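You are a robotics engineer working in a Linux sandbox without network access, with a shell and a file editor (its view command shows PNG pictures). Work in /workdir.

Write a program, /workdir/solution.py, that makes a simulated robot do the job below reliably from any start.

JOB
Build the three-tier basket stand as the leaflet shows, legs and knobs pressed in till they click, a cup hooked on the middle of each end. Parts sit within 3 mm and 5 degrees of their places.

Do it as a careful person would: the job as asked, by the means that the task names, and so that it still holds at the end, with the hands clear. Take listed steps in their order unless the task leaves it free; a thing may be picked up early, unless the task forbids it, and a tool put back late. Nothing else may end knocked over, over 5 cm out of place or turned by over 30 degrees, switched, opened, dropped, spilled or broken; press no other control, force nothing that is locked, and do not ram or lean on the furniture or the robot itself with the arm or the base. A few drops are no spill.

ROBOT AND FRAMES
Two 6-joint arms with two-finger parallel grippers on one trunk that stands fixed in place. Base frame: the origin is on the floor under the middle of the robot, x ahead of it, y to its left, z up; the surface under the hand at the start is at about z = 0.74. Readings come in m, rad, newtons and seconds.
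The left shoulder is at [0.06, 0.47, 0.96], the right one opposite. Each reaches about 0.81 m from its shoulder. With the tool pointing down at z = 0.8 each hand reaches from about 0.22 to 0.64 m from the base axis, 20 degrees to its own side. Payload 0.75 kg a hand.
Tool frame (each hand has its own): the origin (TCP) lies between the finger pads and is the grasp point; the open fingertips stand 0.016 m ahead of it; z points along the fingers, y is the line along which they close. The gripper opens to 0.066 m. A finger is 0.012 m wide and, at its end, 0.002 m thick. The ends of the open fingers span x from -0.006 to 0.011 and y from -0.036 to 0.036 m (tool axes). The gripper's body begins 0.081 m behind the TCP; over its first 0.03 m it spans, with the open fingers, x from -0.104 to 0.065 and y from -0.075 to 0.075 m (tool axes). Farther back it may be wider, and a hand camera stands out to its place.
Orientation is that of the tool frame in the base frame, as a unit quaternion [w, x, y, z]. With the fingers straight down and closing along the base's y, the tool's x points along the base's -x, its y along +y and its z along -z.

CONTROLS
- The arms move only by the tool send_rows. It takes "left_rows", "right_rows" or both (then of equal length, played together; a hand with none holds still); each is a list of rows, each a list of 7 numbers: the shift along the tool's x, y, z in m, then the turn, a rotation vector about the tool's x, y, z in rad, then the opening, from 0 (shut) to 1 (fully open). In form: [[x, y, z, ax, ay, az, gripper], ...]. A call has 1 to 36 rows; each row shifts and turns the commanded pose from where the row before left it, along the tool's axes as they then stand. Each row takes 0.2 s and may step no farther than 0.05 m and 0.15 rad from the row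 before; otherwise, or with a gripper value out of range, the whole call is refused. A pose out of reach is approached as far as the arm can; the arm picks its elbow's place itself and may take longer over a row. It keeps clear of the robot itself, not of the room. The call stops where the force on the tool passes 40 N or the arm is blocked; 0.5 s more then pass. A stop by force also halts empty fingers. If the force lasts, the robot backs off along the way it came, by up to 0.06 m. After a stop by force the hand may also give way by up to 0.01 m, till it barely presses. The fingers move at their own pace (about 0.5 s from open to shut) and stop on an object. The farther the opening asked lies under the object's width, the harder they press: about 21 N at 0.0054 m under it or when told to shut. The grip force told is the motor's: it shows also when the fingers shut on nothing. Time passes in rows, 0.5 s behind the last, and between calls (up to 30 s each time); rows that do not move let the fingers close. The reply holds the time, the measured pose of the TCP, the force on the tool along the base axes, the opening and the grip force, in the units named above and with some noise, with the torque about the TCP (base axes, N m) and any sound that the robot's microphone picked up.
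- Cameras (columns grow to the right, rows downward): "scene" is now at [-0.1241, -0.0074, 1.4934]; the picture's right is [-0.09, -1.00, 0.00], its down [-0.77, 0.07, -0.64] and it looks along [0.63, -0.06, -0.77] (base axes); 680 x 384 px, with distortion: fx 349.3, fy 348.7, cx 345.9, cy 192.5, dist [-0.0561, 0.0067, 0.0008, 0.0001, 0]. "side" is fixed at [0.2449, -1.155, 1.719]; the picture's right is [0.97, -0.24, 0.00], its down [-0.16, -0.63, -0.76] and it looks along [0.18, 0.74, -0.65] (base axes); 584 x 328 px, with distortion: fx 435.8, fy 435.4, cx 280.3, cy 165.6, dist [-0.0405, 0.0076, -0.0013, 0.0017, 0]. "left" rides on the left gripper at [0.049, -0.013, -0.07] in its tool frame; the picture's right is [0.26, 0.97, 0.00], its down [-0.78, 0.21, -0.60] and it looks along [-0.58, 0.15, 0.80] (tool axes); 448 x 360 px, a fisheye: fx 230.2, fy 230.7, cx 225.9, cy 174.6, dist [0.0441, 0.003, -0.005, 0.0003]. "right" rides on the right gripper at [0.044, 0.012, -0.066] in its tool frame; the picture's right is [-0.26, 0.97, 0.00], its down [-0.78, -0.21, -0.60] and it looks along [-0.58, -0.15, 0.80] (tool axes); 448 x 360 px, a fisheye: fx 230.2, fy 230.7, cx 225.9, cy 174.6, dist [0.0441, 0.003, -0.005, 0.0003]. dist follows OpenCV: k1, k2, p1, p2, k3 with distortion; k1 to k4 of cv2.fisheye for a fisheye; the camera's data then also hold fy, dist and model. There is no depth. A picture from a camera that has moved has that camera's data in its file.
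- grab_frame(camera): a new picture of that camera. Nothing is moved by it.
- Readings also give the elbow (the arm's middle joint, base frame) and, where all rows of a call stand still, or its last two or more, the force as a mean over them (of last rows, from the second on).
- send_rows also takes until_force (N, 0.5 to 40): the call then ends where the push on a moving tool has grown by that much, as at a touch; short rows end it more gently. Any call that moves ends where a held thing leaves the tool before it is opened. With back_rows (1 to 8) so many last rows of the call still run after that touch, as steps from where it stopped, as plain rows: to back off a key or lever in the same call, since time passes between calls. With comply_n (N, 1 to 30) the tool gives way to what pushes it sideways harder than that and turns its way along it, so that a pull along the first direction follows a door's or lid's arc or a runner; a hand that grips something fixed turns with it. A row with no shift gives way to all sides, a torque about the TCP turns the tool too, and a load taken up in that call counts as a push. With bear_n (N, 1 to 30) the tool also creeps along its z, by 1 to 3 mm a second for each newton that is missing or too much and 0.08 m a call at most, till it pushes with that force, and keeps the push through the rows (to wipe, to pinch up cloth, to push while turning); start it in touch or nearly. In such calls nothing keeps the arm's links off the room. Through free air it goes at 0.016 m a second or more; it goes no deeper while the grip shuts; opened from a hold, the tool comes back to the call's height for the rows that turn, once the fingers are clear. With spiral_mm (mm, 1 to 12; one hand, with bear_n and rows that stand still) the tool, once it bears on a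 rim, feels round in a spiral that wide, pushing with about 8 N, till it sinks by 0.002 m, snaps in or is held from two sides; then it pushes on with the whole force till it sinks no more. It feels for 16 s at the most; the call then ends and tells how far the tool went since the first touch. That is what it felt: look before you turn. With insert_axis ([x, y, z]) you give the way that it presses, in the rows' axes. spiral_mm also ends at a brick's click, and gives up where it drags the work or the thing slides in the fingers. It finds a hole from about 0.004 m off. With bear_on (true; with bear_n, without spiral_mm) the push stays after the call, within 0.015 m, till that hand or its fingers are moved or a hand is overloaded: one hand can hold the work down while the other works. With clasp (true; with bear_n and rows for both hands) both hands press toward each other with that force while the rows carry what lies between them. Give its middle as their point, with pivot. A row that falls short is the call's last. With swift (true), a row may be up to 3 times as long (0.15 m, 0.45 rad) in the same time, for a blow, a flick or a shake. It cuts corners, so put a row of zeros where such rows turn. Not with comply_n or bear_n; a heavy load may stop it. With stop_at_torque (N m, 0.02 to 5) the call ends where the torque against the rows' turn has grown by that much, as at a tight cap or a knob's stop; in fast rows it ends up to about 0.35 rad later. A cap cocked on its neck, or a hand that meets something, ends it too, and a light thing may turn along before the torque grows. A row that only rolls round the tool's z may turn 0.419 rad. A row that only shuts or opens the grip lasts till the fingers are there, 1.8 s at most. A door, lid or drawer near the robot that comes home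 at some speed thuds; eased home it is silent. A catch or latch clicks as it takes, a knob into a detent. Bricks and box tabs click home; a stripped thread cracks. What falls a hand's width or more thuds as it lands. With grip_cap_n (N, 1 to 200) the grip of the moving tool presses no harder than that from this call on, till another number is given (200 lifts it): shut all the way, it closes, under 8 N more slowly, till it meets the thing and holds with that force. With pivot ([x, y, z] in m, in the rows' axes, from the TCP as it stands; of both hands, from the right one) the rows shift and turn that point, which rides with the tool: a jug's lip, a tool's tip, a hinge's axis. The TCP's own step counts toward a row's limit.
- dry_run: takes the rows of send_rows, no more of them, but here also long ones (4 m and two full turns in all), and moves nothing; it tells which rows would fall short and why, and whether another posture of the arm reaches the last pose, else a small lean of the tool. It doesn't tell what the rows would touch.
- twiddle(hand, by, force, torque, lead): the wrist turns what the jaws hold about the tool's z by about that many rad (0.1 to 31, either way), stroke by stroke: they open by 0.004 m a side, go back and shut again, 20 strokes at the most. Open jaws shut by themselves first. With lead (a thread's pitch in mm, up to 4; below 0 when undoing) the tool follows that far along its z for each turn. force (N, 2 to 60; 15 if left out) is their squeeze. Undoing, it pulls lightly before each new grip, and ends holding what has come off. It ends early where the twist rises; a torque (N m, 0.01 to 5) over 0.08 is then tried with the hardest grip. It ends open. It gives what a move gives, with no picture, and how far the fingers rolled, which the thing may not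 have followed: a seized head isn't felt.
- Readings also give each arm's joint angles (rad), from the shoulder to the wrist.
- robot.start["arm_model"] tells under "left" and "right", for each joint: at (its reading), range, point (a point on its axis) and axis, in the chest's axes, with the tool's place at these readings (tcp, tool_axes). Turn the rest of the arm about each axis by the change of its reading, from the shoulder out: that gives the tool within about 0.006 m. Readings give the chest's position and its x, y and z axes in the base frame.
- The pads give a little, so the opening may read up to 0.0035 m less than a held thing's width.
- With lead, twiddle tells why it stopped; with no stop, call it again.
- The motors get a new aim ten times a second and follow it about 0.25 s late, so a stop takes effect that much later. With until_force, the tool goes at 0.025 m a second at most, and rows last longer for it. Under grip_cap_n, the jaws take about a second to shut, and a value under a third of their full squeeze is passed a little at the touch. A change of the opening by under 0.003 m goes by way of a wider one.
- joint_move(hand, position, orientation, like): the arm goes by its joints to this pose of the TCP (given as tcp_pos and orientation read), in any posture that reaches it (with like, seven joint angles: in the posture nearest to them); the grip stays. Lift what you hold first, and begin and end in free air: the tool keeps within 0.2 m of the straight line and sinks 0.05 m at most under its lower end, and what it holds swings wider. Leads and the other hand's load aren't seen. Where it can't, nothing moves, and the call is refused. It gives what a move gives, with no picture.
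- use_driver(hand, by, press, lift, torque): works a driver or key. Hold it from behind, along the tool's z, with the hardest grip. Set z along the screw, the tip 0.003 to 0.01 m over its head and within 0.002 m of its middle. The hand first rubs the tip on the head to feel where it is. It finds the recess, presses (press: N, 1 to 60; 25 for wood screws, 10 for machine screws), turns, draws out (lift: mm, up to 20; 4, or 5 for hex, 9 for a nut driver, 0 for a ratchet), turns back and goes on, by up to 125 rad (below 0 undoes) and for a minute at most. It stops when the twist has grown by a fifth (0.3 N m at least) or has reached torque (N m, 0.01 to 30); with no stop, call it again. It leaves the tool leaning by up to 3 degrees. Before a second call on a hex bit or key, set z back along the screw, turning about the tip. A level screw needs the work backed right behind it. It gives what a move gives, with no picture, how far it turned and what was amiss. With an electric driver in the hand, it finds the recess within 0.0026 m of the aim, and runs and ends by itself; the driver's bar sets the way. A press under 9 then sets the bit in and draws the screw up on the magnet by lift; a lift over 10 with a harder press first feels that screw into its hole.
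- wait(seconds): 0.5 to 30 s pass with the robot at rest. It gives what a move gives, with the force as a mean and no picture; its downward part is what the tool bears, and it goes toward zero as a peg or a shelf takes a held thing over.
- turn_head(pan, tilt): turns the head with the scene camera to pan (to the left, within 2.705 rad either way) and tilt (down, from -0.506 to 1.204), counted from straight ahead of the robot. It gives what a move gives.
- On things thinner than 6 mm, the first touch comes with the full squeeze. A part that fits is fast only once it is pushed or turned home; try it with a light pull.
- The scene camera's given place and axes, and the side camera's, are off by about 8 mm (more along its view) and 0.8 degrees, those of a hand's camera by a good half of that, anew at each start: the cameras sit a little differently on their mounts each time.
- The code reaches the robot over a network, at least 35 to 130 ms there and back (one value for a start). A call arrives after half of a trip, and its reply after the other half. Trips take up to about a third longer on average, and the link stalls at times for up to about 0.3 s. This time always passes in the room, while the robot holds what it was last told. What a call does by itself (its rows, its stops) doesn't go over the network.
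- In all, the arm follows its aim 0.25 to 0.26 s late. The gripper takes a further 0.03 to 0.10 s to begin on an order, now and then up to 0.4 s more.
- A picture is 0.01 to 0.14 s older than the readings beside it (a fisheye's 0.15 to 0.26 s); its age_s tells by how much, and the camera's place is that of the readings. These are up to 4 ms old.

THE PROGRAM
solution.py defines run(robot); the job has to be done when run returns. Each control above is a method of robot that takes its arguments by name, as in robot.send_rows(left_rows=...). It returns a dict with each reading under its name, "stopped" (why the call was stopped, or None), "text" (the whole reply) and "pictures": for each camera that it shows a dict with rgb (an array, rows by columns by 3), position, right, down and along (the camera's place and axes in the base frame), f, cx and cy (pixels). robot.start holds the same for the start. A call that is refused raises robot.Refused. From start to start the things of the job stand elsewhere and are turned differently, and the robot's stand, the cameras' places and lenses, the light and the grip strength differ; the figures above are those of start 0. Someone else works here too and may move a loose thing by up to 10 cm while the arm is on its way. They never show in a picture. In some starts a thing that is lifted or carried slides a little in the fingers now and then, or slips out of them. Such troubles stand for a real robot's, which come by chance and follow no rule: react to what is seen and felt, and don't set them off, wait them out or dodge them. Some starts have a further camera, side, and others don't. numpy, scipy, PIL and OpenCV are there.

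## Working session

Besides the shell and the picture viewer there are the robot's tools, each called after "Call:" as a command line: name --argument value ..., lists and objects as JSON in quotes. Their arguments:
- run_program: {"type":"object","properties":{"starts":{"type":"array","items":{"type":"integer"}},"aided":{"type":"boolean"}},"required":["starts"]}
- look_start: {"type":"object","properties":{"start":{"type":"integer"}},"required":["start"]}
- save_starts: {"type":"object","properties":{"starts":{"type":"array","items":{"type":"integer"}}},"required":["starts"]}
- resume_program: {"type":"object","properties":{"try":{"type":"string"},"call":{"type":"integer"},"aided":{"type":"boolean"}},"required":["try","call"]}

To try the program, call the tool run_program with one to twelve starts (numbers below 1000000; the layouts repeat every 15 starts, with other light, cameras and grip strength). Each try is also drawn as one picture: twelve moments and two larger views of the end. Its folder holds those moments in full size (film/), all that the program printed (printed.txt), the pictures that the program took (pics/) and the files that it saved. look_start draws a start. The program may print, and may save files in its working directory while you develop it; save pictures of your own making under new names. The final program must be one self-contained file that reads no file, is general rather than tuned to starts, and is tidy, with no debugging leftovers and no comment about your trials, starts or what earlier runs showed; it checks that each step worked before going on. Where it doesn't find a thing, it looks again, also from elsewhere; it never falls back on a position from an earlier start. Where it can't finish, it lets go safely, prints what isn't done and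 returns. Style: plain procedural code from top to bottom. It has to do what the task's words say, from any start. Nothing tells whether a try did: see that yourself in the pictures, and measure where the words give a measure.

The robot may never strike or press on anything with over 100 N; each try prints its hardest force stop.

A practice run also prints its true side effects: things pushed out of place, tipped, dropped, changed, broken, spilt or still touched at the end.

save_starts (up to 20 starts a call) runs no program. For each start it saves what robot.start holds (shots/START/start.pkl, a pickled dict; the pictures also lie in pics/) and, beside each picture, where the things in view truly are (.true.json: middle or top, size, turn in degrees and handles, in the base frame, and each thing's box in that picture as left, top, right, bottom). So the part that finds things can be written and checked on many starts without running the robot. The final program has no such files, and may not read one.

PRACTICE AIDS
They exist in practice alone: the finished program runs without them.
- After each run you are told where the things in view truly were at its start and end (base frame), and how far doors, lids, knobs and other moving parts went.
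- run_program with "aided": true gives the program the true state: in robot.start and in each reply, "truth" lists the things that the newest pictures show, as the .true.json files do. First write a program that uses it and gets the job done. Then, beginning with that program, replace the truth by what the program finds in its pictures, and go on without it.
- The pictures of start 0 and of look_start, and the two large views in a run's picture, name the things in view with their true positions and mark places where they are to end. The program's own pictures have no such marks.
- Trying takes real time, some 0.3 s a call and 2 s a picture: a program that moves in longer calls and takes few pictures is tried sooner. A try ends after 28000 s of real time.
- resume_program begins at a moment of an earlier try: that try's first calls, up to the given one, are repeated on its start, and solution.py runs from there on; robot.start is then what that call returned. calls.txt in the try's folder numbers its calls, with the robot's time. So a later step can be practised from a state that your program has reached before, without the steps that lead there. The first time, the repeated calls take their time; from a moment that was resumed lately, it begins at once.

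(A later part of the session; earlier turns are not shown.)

```bash
cd /workdir; cat src/g_look.py
```

```text
# ---------------------------------------------------------------- looking

def view_pose(arm, point, azimuth, tilt, distance, roll=0.0):
    """The tool's pose at which its camera sees a point just clear of the fingers."""
    R = pointing(azimuth, tilt, roll)
    return frame(R, point - R @ (arm.mount[:3, 3] + distance * np.array([-0.24, 0, 0.97])))


def views(arm, point, distances=(0.19, 0.24, 0.3, 0.36), square_to=np.zeros(3), flattest=0.95):
    """Free poses from which to look at a point, best of all square to a direction; the easiest first."""
    room, found = surroundings(arm), []
    for turn, tilt, distance in itertools.product((0, -0.5, 0.5, -1, 1), np.arange(0.15, flattest + 0.01, 0.2), distances):
        M = view_pose(arm, point, heading(point - arm.shoulder) + turn, tilt, distance)
        slant = abs(unit(point - (M @ arm.mount)[:3, 3]) @ square_to)
        cost = strain(arm, M) + 6 * distance + 0.5 * tilt + 0.2 * abs(turn) + 3 * slant
        if cost < np.inf and clearance(M, arm.opening, room, load_of(arm)) > 0.025:
            found.append((cost, M))
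    return [M for _, M in sorted(found, key=lambda f: f[0])]


LEAFLET_LEAN, MAT_HALF = 0.47, np.array([0.15, 0.38])


def map_at(height):
    return np.dstack([MAP, height + np.zeros(MAP.shape[:2])])


def disc(width):
    size = int(width / MAP_STEP) | 1
    return cv2.getStructuringElement(cv2.MORPH_ELLIPSE, (size, size))


def spot_basket(picture, colour, height):
    """The rough pose of a basket on the table, from its colour; or None."""
    rgb = picture["rgb"].reshape(-1, 3) + 1.0
    picture = balanced(picture, np.median(rgb / rgb.sum(1, keepdims=True), 0))
    P = app(inv(eye(picture)), map_at(height + RIM / 2))
    share = paint(picture, colour) / (picture["rgb"].max(2) + np.float32(10))
    mask = (pixels(share, project(picture, P)) > 0.28) & in_picture(picture, P, 0)
    mask = cv2.morphologyEx(cv2.morphologyEx(mask.astype(np.uint8), cv2.MORPH_CLOSE, disc(0.014)), cv2.MORPH_OPEN, disc(0.03))
    _, labels, stats, _ = cv2.connectedComponentsWithStats(mask)
    for k in 1 + np.argsort(-stats[1:, cv2.CC_STAT_AREA]):
        centre, size, angle = cv2.minAreaRect(MAP[labels == k].astype(np.float32))
        if 0.17 < max(size) < 0.27 and 0.11 < min(size) < 0.21:
            return frame(rot_z(np.radians(angle + 90 * (size[1] > size[0]))), [*centre, height])
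    return None


def overhead(pictures, height, things):
    """Each picture laid on the map at a height, and where it sees the map."""
    P = map_at(height).reshape(-1, 3)
    for picture in pictures:
        seen = np.linalg.norm(P - eye(picture)[:3, 3], axis=1) < 0.45
        seen[seen] = in_sight(picture, P[seen], things)
        rgb = pixels(picture["rgb"], project(picture, app(inv(eye(picture)), P)))
        yield rgb.reshape(MAP.shape[:2] + (3,)).astype(np.float32), seen.reshape(MAP.shape[:2])


def mat_colour(pictures):
    """The colour in which pictures show the grey mat round the pink basket."""
    pink = baskets["pink"].pose
    outside = (np.abs(app(inv(pink), map_at(0))[..., :2]) - HALF).max(2)
    layers = overhead(pictures, pink[2, 3], baskets.values())
    return np.median(np.vstack([rgb[seen & (abs(outside - 0.03) < 0.015)] for rgb, seen in layers] + [np.full((1, 3), 100)]), 0)


def warmth(rgb):
    return (rgb[..., 0] - rgb[..., 2]) / (rgb.max(2) + 10)


def filled(points):
    """The part of the map within the convex hull of some points."""
    planes = ConvexHull(points).equations
    return (MAP @ planes[:, :2].T + planes[:, 2]).max(2) < 0


def opened(mask, width):
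    return cv2.morphologyEx(mask.astype(np.uint8), cv2.MORPH_OPEN, disc(width))


def chart_mat(evidence):
    """Lays the mat where it covers the most grey and the least wood."""
    found, size = [], tuple((2 * MAT_HALF[::-1] / MAP_STEP).astype(int) | 1)
    for angle in np.arange(-0.2, 0.2, 0.005):
        P = MAP.mean((0, 1)) + (MAP - MAP.mean((0, 1))) @ rot_z(angle)[:2, :2].T
        merit = cv2.boxFilter(evidence[map_cell(P)], -1, size, borderType=cv2.BORDER_CONSTANT)
        found.append((merit.max(), angle, P.reshape(-1, 2)[merit.argmax()]))
    _, angle, centre = max(found, key=lambda f: f[0])
    bench.mat = (np.abs((MAP - centre) @ rot_z(angle)[:2, :2]) < MAT_HALF).all(2)


def chart_leaflet(sheet):
    """Notes the leaflet, which leans back from the front edge of the places that it hides."""
    def merit(line):
        depth = sheet @ rot_z(line[0])[:2, 0] - line[1]
        return (abs(depth - 0.005) < 0.005).sum() - (abs(depth + 0.005) < 0.005).sum()

    lines = [(a, d) for a in np.arange(-0.5, 0.5, 0.02)
             for d in np.percentile(sheet @ rot_z(a)[:2, 0], 1) + np.arange(-3, 8) * 0.003]
    angle, distance = max(lines, key=merit)
    foot = frame(rot_z(angle)) @ frame(p=[distance, 0, bench.top - MAT_THICKNESS])
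    depth, along = ((sheet - foot[:2, 3]) @ foot[:2, :2]).T
    left, right = np.percentile(along[abs(depth - 0.012) < 0.012], [0.5, 99.5])
    P = lattice([0.012, left, 0], [0.17, right, 0.265], 0.012)
    under = P[:, 0] - 0.012 - P[:, 2] * np.tan(LEAFLET_LEAN)
    P = P[(under > -0.006) & ((under < 0.008) | (np.minimum(P[:, 1] - left, right - P[:, 1]) < 0.001))]
    scenery.append(balls(app(foot, P), 0.012))
    bench.table &= ~filled(app(foot, box_corners([0.006, left, 0], [0.5, right, 0]))[:, :2])


def chart_table(pictures):
    """Finds the table, the mat on it, and the leaflet behind the mat."""
    pink = baskets["pink"].pose
    bench.top = pink[2, 3]
    layers = [np.ma.array(warmth(rgb), mask=~seen) for rgb, seen in overhead(pictures, bench.top - 0.004, baskets.values())]
    tone = np.ma.median(np.ma.stack(layers), 0)
    wood = (tone > 0.26).filled(False)
    bench.table = filled(MAP[opened(wood, 0.04) > 0])
    plain = (abs(tone) < 0.2).filled(False) & bench.table
    chart_mat(plain.astype(np.float32) - wood)
    labels = cv2.connectedComponents(opened(plain & ~bench.mat & (MAP[..., 0] > pink[0, 3] + 0.1), 0.018))[1]
    sheet = MAP[labels == 1 + np.bincount(labels.ravel(), minlength=2)[1:].argmax()]
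    if len(sheet) > 300:
        chart_leaflet(sheet)


def whiteness(rgb):
    usual = cv2.medianBlur(np.maximum(rgb.min(2), 0.68 * rgb.max(2)).astype(np.uint8), 21)
    return (rgb.min(2) / (usual + 8.0) - 1.05) / 0.35


def blueness(rgb):
    return ((rgb[..., 2] - rgb[..., :2].max(2)) / (rgb.max(2) + 10) - 0.12) / 0.1


def brownness(rgb):
    return cv2.morphologyEx(warmth(rgb), cv2.MORPH_TOPHAT, disc(0.04)) / 0.3


def likely_spots(pictures, look, height, size, things):
    """Places at which most pictures show that look so high above the floor, the likeliest first."""
    total, count = np.zeros(MAP.shape[:2]), 0.7
    for rgb, seen in overhead(pictures, np.maximum(floor_under(MAP), bench.top) + height, things):
        total, count = total + np.clip(look(rgb), 0, 1) * seen, count + seen
    share = (total / count).astype(np.float32) ** 2
    votes = cv2.GaussianBlur(share, (0, 0), size / 4 / MAP_STEP) - cv2.GaussianBlur(share, (0, 0), size / MAP_STEP)
    peaks = (votes == cv2.dilate(votes, disc(size + 0.01))) & (votes > 0.015) & bench.table
    return MAP[peaks][np.argsort(-votes[peaks])]


def nearest_views(pictures, point, things, count=6):
    def distance(picture):
        return np.linalg.norm(eye(picture)[:3, 3] - point)

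    around = point + box_corners([-0.008] * 3, [0.008] * 3)
    return [p for p in sorted(pictures, key=distance) if distance(p) < 0.48 and in_sight(p, around, things).sum() > 4][:count]


def middle(kind, pose):
    return app(pose, np.mean(BOUNDS[kind], 0))


def resting(kind, R, xy, height):
    """The pose of a part that is turned by R and rests on a level surface, its middle over xy."""
    lowest = (SHAPES[kind].samples[:, 0] @ R[2]).min()
    return frame(R, [*(xy - (R @ np.mean(BOUNDS[kind], 0))[:2]), height - lowest])


HALF_TURNS = {"cup": frame(rot_z(np.pi)), "leg": frame(rot_y(np.pi), LEG_LENGTH * EZ), "knob": frame(rot_y(np.pi), 0.04 * EZ)}


def best_shift(pictures, kind, pose, things, steps):
    """The agreement and the pose of a part at the best of some steps from a pose."""
    poses = [pose] + [moved(pose, step) for step in steps]
    merits = agreement(pictures, kind, poses, things)
    return merits.max(), poses[merits.argmax()]


def level_steps(reach, step):
    return lattice([-reach, -reach, 0], [reach, reach, 0], step)


def colours_at(picture, P):
    return pixels(picture["rgb"], project(picture, app(inv(eye(picture)), P))).astype(float)


def paleness(pictures, inner):
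    """How much whiter some points look than what lies round them."""
    outer = (inner[:, None] + 0.025 * np.array([EX, -EX, EY, -EY])).reshape(-1, 3)
    return np.median([(np.percentile(colours_at(p, inner).min(1), 30) + 5) / (np.percentile(colours_at(p, outer).min(1), 65) + 5)
                      for p in pictures])


def likeness(pictures, kind, pose, things):
    """The agreement of pictures with a part at a pose; nothing if what they show there has another colour."""
    P = app(pose, BALLS[kind][len(BALLS[kind]) // 3:, :3])
    rgb = np.vstack([colours_at(p, P)[in_sight(p, P, things)] for p in pictures] + [np.zeros((0, 3))])
    if len(rgb) == 0:
        return 0
    if kind == "cup" and np.median(blueness(rgb[None])) < 0:
        return 0
    if kind in ("leg", "knob") and (np.median(np.ptp(rgb, axis=1) / (rgb.max(1) + 10)) > 0.29 or np.median(rgb.min(1)) < 40):
        return 0
    return agreement(pictures, kind, [pose], things)[0]


def seek(pictures, kind, pose, things):
    """The likeness and the pose of a part that stands upright about there."""
    pose = best_shift(pictures, kind, pose, things, level_steps(0.007, 0.0015))[1]
    pose = refine(pictures, kind, pose, things, [0.003] * 3 + [1e-5] * 3)
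    return (agreement(pictures, kind, [pose], things)[0] if kind == "holder" else likeness(pictures, kind, pose, things)), pose


def seek_turned(pictures, kind, poses, things):
    """The likeness and the pose of a part, from the rough poses that it may have."""
    reaches = (9, 6, 4) if kind == "cup" else (4, 3)
    tried = [refine(pictures[:3], kind, pose, things, [0.012, 0.012, 0.005, 0.1, 0.1, 0.3], reaches=reaches) for pose in poses]
    best = sorted(tried, key=lambda pose: -agreement(pictures[:3], kind, [pose], things)[0])[:2]
    best += [pose @ HALF_TURNS[kind] for pose in best]
    best = [refine(pictures, kind, pose, things, [0.006] * 3 + [0.1] * 3, reaches=(5, 3, 3, 2)) for pose in best]
    return max(((likeness(pictures, kind, pose, things), pose) for pose in best), key=lambda found: found[0])


def find_basket(colour, heights):
    """Looks round with the head for a basket. Gives its rough pose for each of the heights at which it could stand."""
    for arm in arms.values():
        park(arm)
    for pan in (0, 0.45, -0.45):
        note(robot.turn_head(pan=pan, tilt=0.88))
        note(robot.wait(seconds=0.5))
        picture = grab("scene")
        poses = [pose for pose in (spot_basket(picture, colour, height) for height in heights) if pose is not None]
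        if poses:
            return poses
    return []


def tour(arm, centre):
    """Poses from which a hand's camera sees its half of the table."""
    poses = []
    for x, y, tilt in ((-0.14, 0.44, -0.2), (0.08, 0.44, 0.25), (0.08, 0.22, 0.3), (-0.14, 0.22, -0.1), (-0.15, 0.02, 0.1)):
        point = centre + [x, -arm.side * y, 0]
        choices = [view_pose(arm, point, heading(point - arm.shoulder), tilt + more, 0.3) for more in (0, 0.15, 0.3, 0.45)]
        poses += [M for M in choices if strain(arm, M) < 0.6][:1]
    return poses


def varied_views(arm, point, count, chance):
    """Poses that see a point from all kinds of sides."""
    poses = []
    for _ in range(3000):
        M = view_pose(arm, point, heading(point - arm.shoulder) + chance.uniform(-0.9, 0.9), chance.uniform(-0.2, 0.8),
                      chance.uniform(0.19, 0.3), chance.uniform(-1, 1) * (1.3 if len(poses) % 2 else 0.3))
        corners = app(M, HAND_CORNERS)
        lowest, farthest = min(M[2, 3] - 0.015, corners[:, 2].min()), corners[:, 0].max()
        if strain(arm, M) < 1.2 and lowest > TABLE_HEIGHT + 0.14 and farthest < baskets["pink"].pose[0, 3] + 0.12:
            poses.append(M)
        if len(poses) == count:
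            break
    return poses


def trusted(sighting):
    """Whether enough of a basket was matched to rule out a slip along its grid."""
    if sighting is None or sighting.count[0] < 30:
        return False
    return sighting.count[1] > 0 or sighting.count[2] >= 4 or (baskets[sighting.colour].fitted and sighting.surprise < 0.005)


def measure_arms(chance):
    """Both hands look over the table; their pictures give the arms' errors and the baskets' places."""
    pictures, centre = [], baskets["pink"].pose[:3, 3]
    for arm in arms.values():
        own = min((baskets["yellow"], baskets["green"]), key=lambda b: np.linalg.norm(b.pose[:3, 3] - arm.shoulder))
        taken, arm.grey = [], np.ones(3)
        for M in varied_views(arm, own.pose[:3, 3], 2, chance) + tour(arm, centre) + varied_views(arm, centre, 7, chance):
            if go_to(arm, M):
                taken.append(snap(arm))
        park(arm)
        if not taken or not find_mount(arm, taken):
            raise GiveUp("the %s camera doesn't show its fingers" % arm.name)
        arm.grey = mat_colour(taken)
        pictures += [balanced(picture, arm.grey) for picture in taken]
    for _ in range(2):
        sightings = [see_basket(p, b.colour, b.pose) for p in pictures for b in baskets.values()
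                     if np.linalg.norm(eye(p)[:3, 3] - b.pose[:3, 3]) < 0.42]
        sightings = [s for s in sightings if trusted(s)]
        if any(sum(s.picture["hand"] == name for s in sightings) < 4 for name in arms):
            raise GiveUp("the hands' cameras don't see the baskets")
        calibrate(sightings)
    return pictures


# ---------------------------------------------------------------- finding the parts

FALLEN = {"leg": [rot_y(1.605), rot_y(1.15), rot_y(2.0)], "knob": [rot_y(np.pi / 2), rot_y(np.pi)],
          "cup": [rot_y(-np.pi / 2), rot(EX * np.pi / 2), rot(-EX * np.pi / 2), rot_y(1.31), rot_y(3.21)]}
SURE = 0.42


def floors_near(xy, reach):
    return np.unique(floor_under(xy + level_steps(reach, reach)[:, :2]))


def top_basket():
    return max((b for b in baskets.values() if b.fitted), key=lambda b: b.pose[2, 3])


def open_seats():
    return [seat(top_basket(), c) for c in empty_corners(top_basket())]


def possible(kind, pose):
    """Whether a part at that pose would rest on something, and not lie in another."""
    if any(apart(pose, place) < 0.006 for place in open_seats()):
        return all(apart(pose, p.pose) > 0.01 for p in known())
    above = app(pose, SHAPES[kind].samples[:, 0])[:, 2].min() - floors_near(middle(kind, pose)[:2], 0.02)
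    depth = -spacing(placed(BALLS[kind], pose), obstacles(*[p for p in parts if p.kind == "holder"]))
    sunk, overlap = (0.012, 0.003) if kind == "cup" else (0.006, 0.007)
    return np.any((above > -sunk) & (above < 0.012)) and depth < overlap


def standing_at(pictures, kind, xy):
    """Likenesses and poses of a part that may stand about there."""
    things, height = known(), floor_under(xy)
    pictures = nearest_views(pictures, middle(kind, resting(kind, np.eye(3), xy, height)), things)
    if kind == "cup":
        return [seek_turned(pictures, kind, [resting(kind, rot_z(a), xy, height) for a in np.arange(10) * np.pi / 5], things)]
    return [seek(pictures, kind, resting(kind, np.eye(3), xy, h), things) for h in floors_near(xy, 0.02)]


def fallen_at(pictures, kind, xy):
    """Likenesses and poses of a part that may have fallen over about there."""
    things, height = known(), floor_under(xy)
    pictures = nearest_views(pictures, np.r_[xy, height + 0.015], things)
    if len(pictures) < 2:
        return []
    count, along = {"leg": (48, 0.032), "knob": (12, 0.008), "cup": (8, 0)}[kind]
    poses = [resting(kind, rot_z(a) @ R, xy, height) for R in FALLEN[kind] for a in np.arange(count) * 2 * np.pi / count]
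    if kind != "cup":
        steps = lattice([-along, -0.008, 0], [along, 0.008, 0], 0.002)
        found = [best_shift(pictures[:3], kind, pose, things, steps @ rot_z(heading(pose[:3, 2])).T) for pose in poses]
        poses = [pose for _, pose in sorted(found, key=lambda f: -f[0])
                 if paleness(pictures[:3], app(pose, BALLS[kind][:, :3])) > 1.1][:4]
    return [seek_turned(pictures, kind, poses, things)] if poses else []


LOOKS = {"leg": (whiteness, 0.083, 0.012, 24), "cup": (blueness, 0.02, 0.045, 4), "knob": (whiteness, 0.024, 0.018, 14)}


def find_parts(pictures, fallen):
    """Seeks the parts whose places aren't known, if so told also as fallen over. True if none is missing."""
    for kind, (look, height, size, count) in LOOKS.items():
        missing = [p for p in parts if p.kind == kind and p.pose is None]
        if missing:
            screens = [p for p in known() if p.kind in ("basket", "cup")]
            spots = likely_spots(pictures, look, height, size, screens)
            found = [f for xy in spots[:count] for f in standing_at(pictures, kind, xy)]
            if fallen:
                others = [p for p in known() if p.kind != "holder"]
                spots = likely_spots(pictures, look, min(height, 0.012), max(size, 0.018), others)
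                found += [f for xy in spots[:count // 3 + 1] for f in fallen_at(pictures, kind, xy)]
                found += [seek(nearest_views(pictures, middle(kind, place), others), kind, place, others)
                          for place in open_seats() if kind != "cup"]
            log("found", kind, found)
            for score, pose in sorted(found, key=lambda f: 0.05 * (lean(f[1]) > 0.5) - f[0]):
                if missing and score > SURE and possible(kind, pose):
                    missing.pop().pose = pose
    return all(p.pose is not None for p in parts)


def find_holders(pictures):
    for xy in likely_spots(pictures, brownness, 0.01, 0.024, baskets.values())[:20]:
        legs = [p.pose for p in known() if p.kind == "leg" and np.linalg.norm(p.pose[:2, 3] - xy) < 0.012]
        score, pose = (1, legs[0]) if legs else max(standing_at(pictures, "holder", xy), key=lambda f: f[0])
        if score > SURE and all(apart(p.pose, pose) > 0.02 for p in parts if p.kind == "holder"):
            new_part("holder", frame(p=[*pose[:2, 3], bench.top]))


def look_at(arm, point, count, **choice):
    """Pictures of a point from up to so many different places."""
    poses = []
    for M in views(arm, point, **choice):
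        if len(poses) < count and all(apart(M, earlier) > 0.07 for earlier in poses) and go_to(arm, M):
            poses.append(M)
            yield snap(arm)


def inspect(part):
    """Takes a closer look at a part that was found again, to tell whether and how it lies there. Gives the pictures."""
    centre = middle(part.kind, part.pose)
    arm = min(arms.values(), key=lambda a: np.linalg.norm(a.shoulder - centre))
    park(other(arm))
    pictures = list(look_at(arm, centre, 4, distances=(0.15, 0.18, 0.22)))
    if len(nearest_views(pictures, centre, known(part))) > 1:
        pose, part.pose = part.pose, None
        found = standing_at(pictures, part.kind, centre[:2]) + fallen_at(pictures, part.kind, centre[:2])
        found.append(seek_turned(nearest_views(pictures, centre, known()), part.kind, [pose], known()))
        log("found", part.kind, found)
        found = [(score - 0.03 * (lean(M) > 0.5), M) for score, M in found if score > SURE and possible(part.kind, M)]
        part.pose = max(found, key=lambda f: f[0], default=(0, None))[1]
    return pictures


def search(near, pictures=()):
    """Looks for the missing parts, first about a place and then all over the table."""
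    pictures, centre = list(pictures), baskets["pink"].pose[:2, 3]
    arm = min(arms.values(), key=lambda a: np.linalg.norm(a.shoulder[:2] - near))
    rounds = [[(arm, near, 4)]]
    rounds += [[(a, centre + [x, -a.side * y], 1) for x in (-0.17, 0.0, 0.15) for y in (0.5, 0.33, 0.16)]
               + [(a, centre, 2), (a, centre - [0.15, 0], 2)] for a in (arm, other(arm))]
    for looks in rounds:
        for arm, xy, count in looks:
            park(other(arm))
            if arm.held is None:
                set_grip(arm, FULL_OPENING)
            pictures += look_at(arm, np.r_[xy, floor_under(xy)], count, distances=(0.24, 0.3, 0.36))
        missing = [p for p in parts if p.pose is None]
        find_parts(pictures, True)
        for part in missing:
            if part.pose is not None:
                pictures += inspect(part)
        if all(p.pose is not None for p in missing):
            return
    raise GiveUp("a %s isn't to be found" % next(p.name for p in parts if p.pose is None))


def find_everything(chance):
    for colour in ("pink", "yellow", "green"):
        poses = find_basket(colour, [bench.top]) or find_basket(colour, [bench.top + 0.02, bench.top - 0.02])
        if not poses:
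            raise GiveUp("the %s basket isn't to be seen" % colour)
        baskets[colour] = new_part("basket", poses[0], colour)
    pictures = measure_arms(chance)
    baskets["pink"].fitted = True
    chart_table(pictures)
    for kind in ["leg"] * 8 + ["knob"] * 4 + ["cup"] * 2:
        new_part(kind, None)
    complete = find_parts(pictures, False)
    find_holders(pictures)
    if not complete:
        search(baskets["pink"].pose[:2, 3] - [0.15, 0], pictures)


def survey():
    """Finds all that the job needs; begins afresh with other views if something stays unseen."""
    for attempt in range(3):
        try:
            for arm in arms.values():
                park(arm)
            for notes in (parts, baskets, scenery):
                notes.clear()
            return find_everything(np.random.default_rng(attempt))
        except (GiveUp, Setback) as trouble:
            print("Again, since %s." % trouble)
    raise GiveUp("not everything is to be found")


def levelled(sighting):
    """The pose of a sighted basket; the level one that fits best, unless it plainly leans."""
    seen = eye(sighting.picture) @ sighting.pose
    if lean(seen) > 0.03:
        return seen
    noise = 2 * sighting.cov + np.diag([0.0003] * 3 + [0.003] * 3) ** 2
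    scale = np.linalg.cholesky(np.linalg.inv(noise)).T
    loose = [0.01] * 3 + [1e-6] * 2 + [0.1]
    x = fit(lambda x: scale @ gap(inv(seen) @ level(seen) @ shift(x)), np.zeros(6), loose, rounds=2, soft=100)[0]
    return level(seen) @ shift(x)


def sight(arm, basket, guess, point=None):
    """A sighting of a basket by a hand's camera, or None. Looks twice if the stand seems to have jumped."""
    doubtful = None
    for picture in look_at(arm, middle("basket", guess) if point is None else point, 3):
        sighting = see_basket(picture, basket.colour, guess)
        if trusted(sighting):
            if doubtful is not None or not basket.fitted or sighting.surprise < 0.008:
                return sighting
            doubtful = sighting
    return doubtful


def shift_to(basket, pose):
    """Notes where a basket stands; the whole stand goes along with a basket of it."""
    if pose[:3, 0] @ basket.pose[:3, 0] < 0:
        pose = pose @ frame(rot_z(np.pi))
    change = (level(pose) if basket.fitted else pose) @ inv(basket.pose)
    for part in [p for p in parts if p.fitted] if basket.fitted else [basket]:
        part.pose = change @ part.pose


def locate_basket(arm, basket, point=None):
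    """Measures where a basket stands, if need be after a look with the head."""
    sighting = sight(arm, basket, basket.pose, point)
    heights = [basket.pose[2, 3]] if basket.fitted else [bench.top, top_basket().pose[2, 3] + TIER + 0.007, bench.top + 0.04]
    for pose in find_basket(basket.colour, heights) if sighting is None else ():
        shift_to(basket, pose)
        sighting = sight(arm, basket, basket.pose)
        if sighting is not None:
            break
    if sighting is None:
        raise Setback("the %s can't be made out" % basket.name)
    shift_to(basket, levelled(sighting))
```

```bash
cd /workdir; ls runs/053_start84 | head -30; cat runs/053_start84/printed.txt; tail -60 runs/053_start84/dev.txt | cut -c1-220
```

```text
calls.txt
ck_basket2.pkl
ck_basket3.pkl
ck_c471.pkl
ck_c540.pkl
ck_c86.pkl
ck_knob1.pkl
ck_leg1.pkl
ck_leg2.pkl
ck_leg3.pkl
ck_leg4.pkl
ck_leg5.pkl
ck_leg6.pkl
ck_leg7.pkl
ck_leg8.pkl
dev.txt
film
film.png
log.pkl
moves.pkl
pics
pics.pkl
printed.txt
solution.py
471 Again, since the knob isn't where it was.
540 Stopped, since a knob isn't to be found. Not done: the knobs, the first cup, the second cup.
end call 541 t 962.9 cpu 149 MB 304
[414] lineup [ 0.3  0.3 -0.8] F[ 0. -0.  0.]
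[415] lineup [-0.6  0.2 -1. ] F[ 2. -0.  1.]
[416] advance [ 0.3 -0.   0.7] F[ 1. -0.  1.]
[417] advance [ 0.1  0.5 -1. ] F[-0.  1.  2.]
[418] advance [-0.1  0.4  0.2] F[-1. -0.  2.]
[419] advance [0.5 1.5 0.6] F[-1.  0.  2.]
[421] grip 1.9 [-0.7  0.1 -0.2]
[423] held [-1.4  0.3  0.1 -2.9  1.5 -1.7] [72, 0, 6]
[425] held [-0.5 -1.6  0.  -1.3  0.8 -1.2] [71, 0, 6]
[426] lineup [ 0.3 -1.   2.3] F[7. 0. 1.]
[427] lineup [-0.4 -0.8  0. ] F[ 6.  0. -0.]
[428] advance [-0.5 -0.2 -0.2] F[2. 0. 0.]
[429] advance [-0.1 -0.   1.2] F[ 6. -1.  0.]
[430] advance [ 1.  -0.2 -0.1] F[ 1. -1. -1.]
[431] advance [ 0.4 -0.5  2.7] F[2. 1. 0.]
[432] advance [ 1.  -0.8  1.2] F[ 3. -0.  1.]
[433] advance [-0.3 -0.2 -1. ] F[ 3. -1.  2.]
[434] advance [ 0.2 -0.1  0.7] F[ 2. -1.  2.]
[435] held [-0.6 -1.1  0.6  5.2 -2.6  0.7] [72, 0, 6]
[435] highest 2.9
[440] held [-0.   0.6  1.3 -2.8  2.9 -0.9] [118, 2, 18]
CHECKPOINT basket3 call 440 t 766.9 cpu 109
[440] done green basket
Done: the green basket.
[440] plan knob at [456.2 -67.  750.1] right cost 2.62 tilt 0.9
[443] relocate knob 0.59 [-0.   0.3  1.   0.   0.   0. ]
[444] lineup [1.  3.4 1. ] F[-3. -0.  3.]
[445] lineup [ 0.2  0.2 -0.1] F[-4. -1.  2.]
[446] advance [-0.1 -0.   0.5] F[-3. -0.  2.]
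[447] advance [-0.8  0.4  0.1] F[-3.  0.  1.]
[448] advance [-0.1  0.4 -0.2] F[-4. -2.  2.]
[449] advance [-0.   0.2  0.1] F[-4. -0.  2.]
[450] grip 18.0 [-0.9  1.6  0.6]
[452] load knob 0.44 [-0.6 -0.9 -0.6 -0.   0.2  0.2]
[456] load knob 0.52 [-0.4 -0.5 -0.3  0.1  0.2 -0.1]
[457] lineup [ 0.6 -2.2  1.1] F[0. 0. 2.]
[458] lineup [-0.2 -1.2 -1.2] F[-0.  0.  0.]
[459] lineup [-0.5 -1.4 -0.1] F[-2. -0. -1.]
[460] lineup [0.3 0.2 0.8] F[ 1. -0.  2.]
[461] advance [-0.2  0.   1.5] F[0. 0. 1.]
[462] advance [-0.3  0.3  0.7] F[0. 0. 2.]
[463] advance [-0.5 -0.3  0.1] F[ 2. -1.  1.]
[464] advance [ 0.3 -0.5  0.1] F[0. 0. 2.]
[465] advance [-0.3  0.9  0.2] F[-2. -0.  0.]
[465] enter [-0.7  0.5  2.2] F[-1.2 -1.2  0.4] set()
[466] send_rows HEARD snap STOPPED None
[466] press [ 0.3 -0.2 -2. ] F[-0.7 -0.3  4. ] {'snap'}
CHECKPOINT knob1 call 469 t 809.6 cpu 111
[469] done knob
[469] plan knob at [ 449.9 -159.3  749.1] right cost 1.68 tilt 0.8
[471] relocate knob 0.00 [13.8 -2.4  0.4 -0.  -0.  -0. ]
Again, since the knob isn't where it was.
CHECKPOINT c471 call 471 t 816.1 cpu 112
[480] found knob 0.58x[ 461. -215.  742.]/15 0.48[ 456. -210.  750.]/0 0.34[ 663. -279.  752.]/0 0.30x[353.  41. 739.]/0
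[486] found knob 0.32[ 472. -200.  762.]/95 0.26[ 449. -211.  751.]/23 0.19[ 454. -208.  748.]/0
[512] found knob 0.38[ 473. -203.  762.]/97 0.26[ 456. -209.  748.]/0 0.12[490. -71. 966.]/0 0.11[ 611. -259.  964.]/0
[540] found knob 0.38[ 473. -203.  763.]/98 0.32[610. -94. 944.]/0 0.26[ 456. -209.  748.]/0 0.22x[ 683. -284.  746.]/0
Stopped, since a knob isn't to be found. Not done: the knobs, the first cup, the second cup.
CHECKPOINT c540 call 540 t 944.8 cpu 148
end call 541 t 962.9 cpu 149 MB 304
```

```bash
cd /workdir; cat off.py; cat devhooks.py; ls runs/053_start84/pics | tail -50 | tr '\n' ' '; sed -n 468,545p runs/053_start84/calls.txt | cut -c1-120 | head -30
```

```text
import lib,pickle,glob,json
from lib import *
del print
def folder(n): return sorted(glob.glob(f'/workdir/runs/02[234]_start{n}'))[0]
def load(n):
    f=folder(n); restore(None,f+'/ck_cal.pkl'); return pickle.load(open(f+'/pics.pkl','rb'))
def alltruth(pics):
    T={}
    for p in pics:
        for t in p['truth'] or []: T[(t['name'],tuple(t['centre']))]=t
    return list(T.values())
def grid(name,ims,cols):
    H=max(i.shape[0] for i in ims);W=max(i.shape[1] for i in ims)
    ims=[np.pad(i,((0,H-i.shape[0]),(0,W-i.shape[1]),(0,0))) for i in ims]
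    while len(ims)%cols: ims.append(ims[0]*0)
    cv2.imwrite(name,np.vstack([np.hstack(ims[i:i+cols]) for i in range(0,len(ims),cols)])[...,::-1])
def best_views(pics,kind,pose,things,count=6):
    c=app(pose,np.mean(BOUNDS[kind],0))
    return sorted([p for p in pics if in_sight(p,c[None],things)[0]],key=lambda p:np.linalg.norm(eye(p)[:3,3]-c))[:count]
def aligned_truth(pics):
    T=alltruth(pics); a=np.array([b.pose[:2,3] for c,b in baskets.items() if c!='pink']); b=np.array([[t for t in T if c in t['name']][0]['centre'][:2] for c in baskets if c!='pink'])
    W=frame(rot_z(heading(a[1]-a[0])-heading(b[1]-b[0]))); W[:2,3]=a.mean(0)-app(W,np.r_[b.mean(0),0])[:2]; W[2,3]=baskets['pink'].pose[2,3]-0.749
    out=[]
    for t in T:
        k=[k for k in SHAPES if k in t['name']]
        if k: out.append((k[0],app(W,t['centre']),t))
    return out
def surveys():
    out=[folder(n) for n in range(15)]
    for f in sorted(glob.glob('/workdir/runs/03[24-9]_start*')+glob.glob('/workdir/runs/0[4-9]?_start*')):
        if os.path.exists(f+'/pics.pkl') and os.path.exists(f+'/dev.txt') and open(f+'/dev.txt').read(400).count('found leg'): out.append(f)
    return out
def load_survey(f):
    import re
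    if os.path.exists(f+'/ck_cal.pkl'): restore(None,f+'/ck_cal.pkl'); pics=pickle.load(open(f+'/pics.pkl','rb'))
    else:
        t=open(f+'/dev.txt').read(); c=int(re.search(r'\[(\d+)\] found leg',t).group(1)); restore(None,f+'/ck_%s.pkl'%re.search(r'CHECKPOINT (\S+)',t).group(1))
        pics=[p for p in pickle.load(open(f+'/pics.pkl','rb')) if p['call']<=c]
    parts[:]=[]; [setattr(a,"grey",np.ones(3)) for a in arms.values()]
    for c,b in baskets.items(): parts.append(b)
    scenery.clear(); bench.mat=np.ones(MAP.shape[:2],bool); baskets['pink'].fitted=True
    for a in arms.values(): a.grey=mat_colour([p for p in pics if p["hand"]==a.name])
    return [balanced(p,arms[p["hand"]].grey) for p in pics]
# ---- dev hooks
import pickle, time, sys, os
np.set_printoptions(linewidth=200, suppress=True, precision=1)
DEV = SimpleNamespace(calls=0, pics=[], truth=None, t=0)
class Tap:
    def __init__(s, r): s.r = r; s.start = r.start; s.Refused = r.Refused
    def __getattr__(s, n):
        f = getattr(s.r, n)
        def g(**k):
            DEV.calls += 1; r = f(**k)
            if r.get('truth'): DEV.truth = r['truth']
            if 't' in r: DEV.t = r['t']
            DEV.reply = r
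            if r.get('heard') or r.get('stopped'): print('[%d] %s HEARD %s STOPPED %s'%(DEV.calls,n,r.get('heard'),r.get('stopped')))
            return r
        return g
_snap = snap
def snap(arm):
    p = _snap(arm); p['call'] = DEV.calls; p['truth'] = DEV.truth; DEV.pics.append(dict(p)); return p
STATE = ['arms', 'baskets', 'parts', 'scenery', 'bench']
def checkpoint(name):
    g = globals(); pickle.dump({k: g[k] for k in STATE if k in g}, open(f'ck_{name}.pkl', 'wb')); print('CHECKPOINT', name, 'call', DEV.calls, 't', DEV.t, 'cpu %.0f'%time.process_time())
def restore(r, path):
    global robot
    robot = r; g = globals()
    for k, v in pickle.load(open(path, 'rb')).items():
        if isinstance(v, dict): g[k].clear(); g[k].update(v)
        elif isinstance(v, list): g[k][:] = v
        else: g[k].__dict__.update(v.__dict__)
    for a in arms.values(): a.__dict__.setdefault('grey',np.ones(3))
def dump():
    for p in DEV.pics: p.pop('tensor',None); p.pop('grain',None)
    pickle.dump(DEV.pics, open('pics.pkl', 'wb')); pickle.dump(DEV.log, open('log.pkl', 'wb')); pickle.dump(DEV.moves, open('moves.pkl', 'wb'))
def truth(name, near=None):
    c = [t for t in DEV.truth if name in t['name']]
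    return c if near is None else min(c, key=lambda t: np.linalg.norm(np.subtract(t['centre'][:len(near)], near)))
def mm(v): return np.round(np.asarray(v) * 1000, 1)
def resume(r,path):
    r=Tap(r); DEV.truth=r.start.get('truth'); restore(r,'/workdir/runs/'+path); note(r.start); return r
def rectify(pic,origin,e1,e2,w,h,step=0.0002):
    x,y=np.meshgrid(np.arange(-w,w+1e-9,step),np.arange(h,-h-1e-9,-step))
    P=np.asarray(origin)+x[...,None]*e1+y[...,None]*e2
    im=np.ascontiguousarray(pixels(pic['rgb'],project(pic,app(inv(eye(pic)),P))))
    for k in range(-int(h*100),int(h*100)+1):
        v=int(round((h-k*0.01)/step)); cv2.line(im,(0,v),(8,v),(255,255,0),1); cv2.putText(im,'%.0f'%(np.dot(origin,e2)*1000+k*10),(9,v+4),0,0.35,(255,255,0),1)
    for k in range(-int(w*100),int(w*100)+1):
        u=int(round((w+k*0.01)/step)); cv2.line(im,(u,0),(u,8),(255,255,0),1)
    return im
def side_view(pic,c,w,h,step=0.0002):
    d=unit((np.asarray(c)-eye(pic)[:3,3])*[1,1,0]); return rectify(pic,c,np.cross(d,EZ),EZ,w,h,step)
def save_row(name,ims):
    H=max(i.shape[0] for i in ims); cv2.imwrite(name,np.hstack([np.pad(i,((0,H-i.shape[0]),(0,3),(0,0))) for i in ims])[...,::-1])
def tpose(t,off=(0,0.002,0)):
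    return frame(rot_z(np.radians(t['yaw'])),np.array([*t['centre'][:2],t['foot_top_z'][0]])+off)
def hear():
    h=list(heard); heard.clear(); return h
def tell(t): return '%s %s yaw %.0f tilt %d z %s'%(t['name'][:6],t['centre'],t['yaw'],t['tilt'],t['foot_top_z'])
def draw(p,kind,pose,things=(),size=80,zoom=4,also=None):
    M=inv(eye(p))@pose; c=project(p,app(M,np.mean(BOUNDS[kind],0)))
    im=cv2.resize(cv2.getRectSubPix(p['rgb'],(size,size),tuple(map(float,c))),None,fx=zoom,fy=zoom,interpolation=cv2.INTER_CUBIC)
    for X,col in ((also,(0,255,255)),(pose,(255,0,0))):
        if X is None: continue
        P,D,con=outline(p,kind,X,things)
        for uv in (project(p,app(inv(eye(p))@X,P))-c+size/2)*zoom-0.5: cv2.circle(im,tuple(np.round(uv*16).astype(int)),14,col,-1,cv2.LINE_AA,4)
    return im
DEV.log=[]; DEV.moves=[]; DEV.sounds=[]
def log(what,*a):
    import copy
    if what in('relocate','load'):
        part,pics,pose,score=a[:4]; old=a[4] if len(a)>4 else part.pose; arm=arms[pics[0]['hand']]; A=true_pose(arm)[:3,:3] if what=='load' else np.eye(3)
        d=np.r_[A.T@(pose-old)[:3,3],A.T@gap(pose@inv(old))[3:]]; txt='%s %.2f %s'%(part.kind,score,mm(d))
        if what=='load' and DEV.truth and truth(part.kind): t=truth(part.kind,middle(part.kind,pose)); txt+=' true %s tilt %d/%d'%(mm(np.subtract(t['centre'],middle(part.kind,pose))),t['tilt'],np.degrees(lean(pose)))
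        DEV.log.append(dict(what=what,kind=part.kind,pic={k:v for k,v in pics[0].items() if k not in('tensor','grain')},pose=pose,old=old,score=score,call=DEV.calls))
    elif what=='grip': txt='%.1f %s'%(a[0].opening*1000,mm((inv(a[1])@true_pose(a[0]))[:3,3]))
    elif what=='move':
        arm,path,speed,free=a; DEV.moves.append(dict(call=DEV.calls,hand=arm.name,path=np.array(path),q=arm.q,c=arm.command,speed=speed,free=free,droop=arm.droop,drag=arm.drag,force=arm.force,opening=arm.opening)); return
    elif what=='found': txt=a[0]+' '+' '.join('%.2f%s%s/%d'%(s,'' if possible(a[0],M) else 'x',mm(M[:3,3]).round(),np.degrees(lean(M))) for s,M in sorted(a[1],key=lambda f:-f[0])[:(10 if len([p for p in parts if p.pose is None])>2 else 4)])
    elif what in('lineup','advance','stir'):
        arm,d=a; out=unit((true_pose(arm)[:3,3]-arm.shoulder)*[1,1,0]); A=np.array([out,np.cross(EZ,out),EZ]); txt='%s F%s'%(mm(A@d),(A@arm.force).round())
    elif what=='close': txt='None' if a[1] is None else '%s %s'%(mm(gap(inv(a[0].pose)@levelled(a[1]))),a[1].count)
    elif what=='hung':
        pics,b,H,pose,score=a; txt='%d %.2f %s'%(len(pics),score,mm(gap(inv(H)@pose)))
        if DEV.truth and truth('green') and truth('cup'): txt+=' true %s'%mm(gap(inv(tpose(truth('cup',H[:3,3]),(0,0,0)))@tpose(truth('green')[0],(0,0,0))))[:3]
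    elif what=='relay': txt='%s by %s cost %.2f tilt %.1f to %s lean %.1f'%(a[0].name,a[1].arm.name,a[1].cost,np.pi-lean(a[1].grasp.pose),mm(a[2][:3,3]),lean(a[2]))
    elif what=='plan':
        if a[2] is not None: return
        part,p=a[:2]; txt='%s at %s '%(part.name,mm(part.pose[:3,3]))+('NONE' if p is None else '%s cost %.2f tilt %.1f'%(p.arm.name,p.cost,np.pi-lean(p.grasp.pose)))
    elif what in('enter','press'):
        arm,place=a; txt='%s F%s %s'%(mm(app(true_pose(arm),arm.in_hand[:3,3])-place[:3,3]),arm.force,heard)
    elif what=='done':
        arm,part=a; txt=part.name; checkpoint('%s%d'%(part.kind,sum(p.fitted and p.kind==part.kind for p in parts)))
    elif what=='held': txt='None' if a[1] is None else '%s %s'%(mm(gap(inv(a[0])@eye(a[1].picture)@a[1].pose)),a[1].count)
    elif what=='ease': txt='%s %s %.2f'%(a[0].kind,mm(a[0].pose[:3,3]),a[1])
    else: txt=' '.join(map(str,a))
    print('[%d] %s %s'%(DEV.calls,what,txt))
def loadpic(path):
    import json
    d=json.load(open(path[:-4]+'.json')); p=dict(d); p['rgb']=cv2.imread(path)[...,::-1].copy(); h=path[:-4].split('_')[-1]; p['file']=path
    if h in arms: p.update(hand=h,q=ik(arms[h],camera_frame(p)@inv(arms[h].stated_mount)))
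    return p
_print=print
DEV.lines=[]
def print(*a,**k):
    t=' '.join(map(str,a)); DEV.lines.append(t); __name__=='lib' or open('dev.txt','a').write(t+'\n')
    if __name__!='lib' and t.startswith(('Again','Stopped','Done: find','Done: mak')): checkpoint('c%d'%DEV.calls); t='%d %s'%(DEV.calls,t)
    if not t.startswith(('[','CHECK','Done')) and not ' Done' in t or __name__=='lib': _print(t[:200])
_run=run
def go_on(r,first):
    g=globals(); g['begin']=lambda r:None; del STEPS[:first]; _run(r)
def run(r):
    try: test(r)
    except (GiveUp,Setback) as e: print('FAILED',repr(e),'call',DEV.calls)
    finally: dump(); print('end call',DEV.calls,'t',DEV.t,'cpu %.0f'%time.process_time(),'MB',__import__('resource').getrusage(0).ru_maxrss//1024)
536_right.json 536_right.png 538_right.json 538_right.png 540_right.json 540_right.png 542_right.json 542_right.png 544_right.json 544_right.png 546_right.json 546_right.png 548_right.json 548_right.png 550_right.json 550_right.png 552_right.json 552_right.png 555_right.json 555_right.png 557_right.json 557_right.png 559_right.json 559_right.png 563_left.json 563_left.png 565_left.json 565_left.png 567_left.json 567_left.png 569_left.json 569_left.png 571_left.json 571_left.png 573_left.json 573_left.png 575_left.json 575_left.png 577_left.json 577_left.png 579_left.json 579_left.png 582_left.json 582_left.png 584_left.json 584_left.png 586_left.json 586_left.png 588_left.json 588_left.png 468 807.4 s send_rows
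469 809.6 s send_rows
470 816.1 s send_rows
471 816.2 s grab_frame
472 817.6 s send_rows
473 822.4 s send_rows
474 822.5 s grab_frame
475 826.0 s send_rows
476 826.1 s grab_frame
477 829.0 s send_rows
478 829.0 s grab_frame
479 832.5 s send_rows
480 832.6 s grab_frame
481 838.6 s send_rows
482 838.7 s grab_frame
483 842.3 s send_rows
484 842.3 s grab_frame
485 850.5 s send_rows
486 850.5 s grab_frame
487 856.4 s send_rows
488 856.5 s grab_frame
489 859.2 s send_rows
490 859.2 s grab_frame
491 862.0 s send_rows
492 862.0 s grab_frame
493 865.8 s send_rows
494 865.9 s grab_frame
495 868.6 s send_rows
496 868.7 s grab_frame
497 871.4 s send_rows
```

```bash
cd /workdir; cat src/f_small.py
```

```text
# ---------------------------------------------------------------- seeing small parts

def lathe(*profile):
    a = np.arange(24) * np.pi / 12
    return np.vstack([np.c_[r * np.cos(a), r * np.sin(a), np.full(24, z)] for r, z in profile])


def rounded_box(half, radius, *heights):
    return np.array([[x * (half[0] - radius + radius * np.cos(a)), y * (half[1] - radius + radius * np.sin(a)), z]
                     for x in (-1, 1) for y in (-1, 1) for a in np.linspace(0, np.pi / 2, 4) for z in heights])


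def solid(*clouds, hollow=None):
    """A shape made of convex pieces: their planes, and points on its edges with direction, length and both faces' normals."""
    planes, samples = [], []
    for cloud in clouds + (() if hollow is None else (hollow,)):
        hull = ConvexHull(cloud)
        if cloud is not hollow:
            planes.append(np.unique(hull.equations.round(6), axis=0))
        for f, g in ((f, g) for f, near in enumerate(hull.neighbors) for g in near if f < g):
            a, b = cloud[np.intersect1d(hull.simplices[f], hull.simplices[g])]
            normals = hull.equations[[f, g], :3]
            if cloud is hollow:
                if min(a[2], b[2]) < cloud[:, 2].max() - 1e-6:
                    continue
                normals = [EZ, -EZ] if normals[0] @ normals[1] < 0.9999 else [EZ, EZ]
            if normals[0] @ normals[1] < 0.9999:
                count = int(np.ceil(np.linalg.norm(b - a) / 0.003))
                samples += [[a + (b - a) * (k + 0.5) / count, (b - a) / count, *normals] for k in range(count)]
    return SimpleNamespace(planes=planes, samples=np.array(samples))


SHAPES = {
    "leg": solid(lathe((0.003, 0), (0.0055, 0.0025), (0.0055, 0.012)), lathe((0.01, 0.012), (0.01, 0.014)),
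                 lathe((0.008, 0.014), (0.008, 0.072)), lathe((0.0055, 0.072), (0.0055, 0.0835), (0.003, 0.086))),
    "knob": solid(lathe((0.0033, 0), (0.0056, 0.0025), (0.0056, 0.012)),
                  lathe((0.0097, 0.012), (0.0098, 0.024), (0.0076, 0.0285), (0.0045, 0.03))),
    "holder": solid(lathe((0.012, 0), (0.012, 0.013)), hollow=lathe((0.006, 0), (0.006, 0.013))),
    "cup": solid(rounded_box(CUP_HALF, 0.005, 0, 0.0428),
                 box_corners([0.0155, -0.014, 0.0428], [HOOK_REACH, 0.014, CUP_HEIGHT]),
                 box_corners([0.0235, -0.014, 0.03], [HOOK_REACH, 0.014, 0.0428]),
                 hollow=rounded_box(CUP_HALF - 0.002, 0.003, 0, 0.0428)),
    "basket": solid(box_corners([*-HALF, 0], [*HALF, GRID_HEIGHT]),
                    *[box_corners([*(s * corner * HALF), 0], [*(s * HALF - 0.003 * s * (corner > 0)), RIM])
                      for s in (-1, 1) for corner in (np.array([1, -1]), np.array([-1, 1]))]),
}


def hidden_by(planes, origin, P, slack=0.0003):
    """Whether a convex piece lies between the origin and each point."""
    start = (planes[:, :3] @ origin + planes[:, 3] + slack)[:, None]
    rise = planes[:, :3] @ (P - origin).T
    t = -start / np.where(np.abs(rise) < 1e-12, 1e-12, rise)
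    return np.where(rise < 0, t, 0).max(0, initial=0) < np.where(rise >= 0, t, 1).min(0, initial=1)


def in_sight(picture, P, things):
    """Whether points are in a picture, and hidden neither by the fingers nor by the things."""
    E = eye(picture)
    seen = in_picture(picture, app(inv(E), P))
    screens = [(thing.pose, SHAPES[thing.kind].planes) for thing in things if thing.pose is not None]
    if "hand" in picture:
        screens.append((E @ inv(arms[picture["hand"]].mount), [finger(picture["opening"], s) for s in (-1, 1)]))
    for M, pieces in screens:
        for planes in pieces:
            seen[seen] = ~hidden_by(planes, app(inv(M), E[:3, 3]), app(inv(M), P[seen]))
    return seen


def outline(picture, kind, pose, things):
    """The visible points of a part's edges in its own frame, their steps along the edge, and which lie on its contour."""
    P, D, N1, N2 = np.moveaxis(SHAPES[kind].samples, 1, 0)
    camera = app(inv(pose), eye(picture)[:3, 3])
    a, b = ((camera - P) * N1).sum(1) > 0, ((camera - P) * N2).sum(1) > 0
    seen = (a != b) | (a & b & ((N1 * N2).sum(1) < 0.5))
    for planes in SHAPES[kind].planes:
        seen[seen] = ~hidden_by(planes, camera, P[seen] + 0.0004 * unit(N1 + N2)[seen], slack=0)
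    between = [t for t in things if t.pose is not None and np.linalg.norm(t.pose[:3, 3] - pose[:3, 3]) < 0.25]
    seen[seen] = in_sight(picture, app(pose, P[seen]), between)
    return P[seen], D[seen], (a != b)[seen]


def edge_fields(picture):
    """Adds to a picture its colour gradient's tensor, and the same as a direction with a strength up to one."""
    if "tensor" not in picture:
        image = cv2.GaussianBlur(np.log(picture["rgb"] + np.float32(25)), (0, 0), 0.8)
        tint = image - image.mean(2, keepdims=True)
        gx, gy = (cv2.Sobel(image + tint, cv2.CV_32F, *d, scale=0.125) for d in ((1, 0), (0, 1)))
        xx, yy, xy = (gx * gx).sum(2), (gy * gy).sum(2), (gx * gy).sum(2)
        picture["tensor"] = np.dstack([xx - yy, 2 * xy])
        picture["grain"] = picture["tensor"] / (xx + yy + 0.03 ** 2)[..., None]
    return picture


def doubled(n):
    return np.stack([n[..., 0] ** 2 - n[..., 1] ** 2, 2 * n[..., 0] * n[..., 1]], -1)


def agreement(pictures, kind, poses, things):
    """How well the pictures' edges follow a part's at each of several poses near the first: about 0 for nothing, 1 at best."""
    total, length = np.zeros(len(poses)), 0.02
    for picture in pictures:
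        P, D, contour = outline(picture, kind, poses[0], things)
        if len(P):
            M = inv(eye(picture)) @ np.array(poses)
            n = edge_normals(picture, M[0], P, D)[1]
            weights = np.linalg.norm(np.cross(D, unit(inv(M[0])[:3, 3] - P)), axis=1) * np.where(contour, 1, 0.5)
            uv = project(picture, P @ M[:, :3, :3].transpose(0, 2, 1) + M[:, None, :3, 3])
            total += (pixels(edge_fields(picture)["grain"], uv) * doubled(n)).sum(2) @ weights
            length += weights.sum()
    return total / length


def nearest_edges(picture, uv, n, reach):
    """How far along n an edge lies from each pixel, and how clear it is."""
    s = np.arange(-reach - 0.5, reach + 0.6, 0.5)
    A = (pixels(edge_fields(picture)["tensor"], uv[:, None] + s[:, None] * n[:, None]) * doubled(n)[:, None]).sum(2)
    A = np.sqrt(np.maximum(A, 0))
    clear = A[:, 1:-1] / (A[:, 1:-1] + 0.03) * ((A[:, 1:-1] > A[:, :-2]) & (A[:, 1:-1] >= A[:, 2:]))
    m, i = np.arange(len(uv)), (clear / (1 + 0.5 * (s[1:-1] / reach) ** 2)).argmax(1) + 1
    return s[i] + 0.5 * parabola_top(A[m, i - 1], A[m, i], A[m, i + 1]), clear[m, i - 1]


def refine(pictures, kind, pose, things, loose, axes=None, reaches=(3, 2, 2)):
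    """Draws a part's pose to the pictures' edges; loose tells how freely it may shift and turn along the axes."""
    axes = frame(p=app(pose, np.mean(BOUNDS[kind], 0))) if axes is None else axes
    x, base = np.zeros(6), inv(axes) @ pose
    for reach in reaches:
        matches = []
        for picture in pictures:
            P, D, contour = outline(picture, kind, axes @ shift(x) @ base, things)
            if len(P):
                M = inv(eye(picture)) @ axes
                uv, n = edge_normals(picture, M @ shift(x) @ base, P, D)
                off, clear = nearest_edges(picture, uv, n, reach)
                scale = clear * np.sqrt(np.linalg.norm(D, axis=1) / 0.003) * np.where(contour, 1, 0.7) / (0.35 * reach)
                matches.append((picture, M, app(base, P), uv + n * off[:, None], n * scale[:, None]))
        if matches:
            x = fit(lambda x: np.concatenate([((project(picture, app(M @ shift(x), P)) - edge) * n).sum(1)
                                              for picture, M, P, edge, n in matches]), x, loose, rounds=2, soft=1.2)[0]
    return axes @ shift(x) @ base
```

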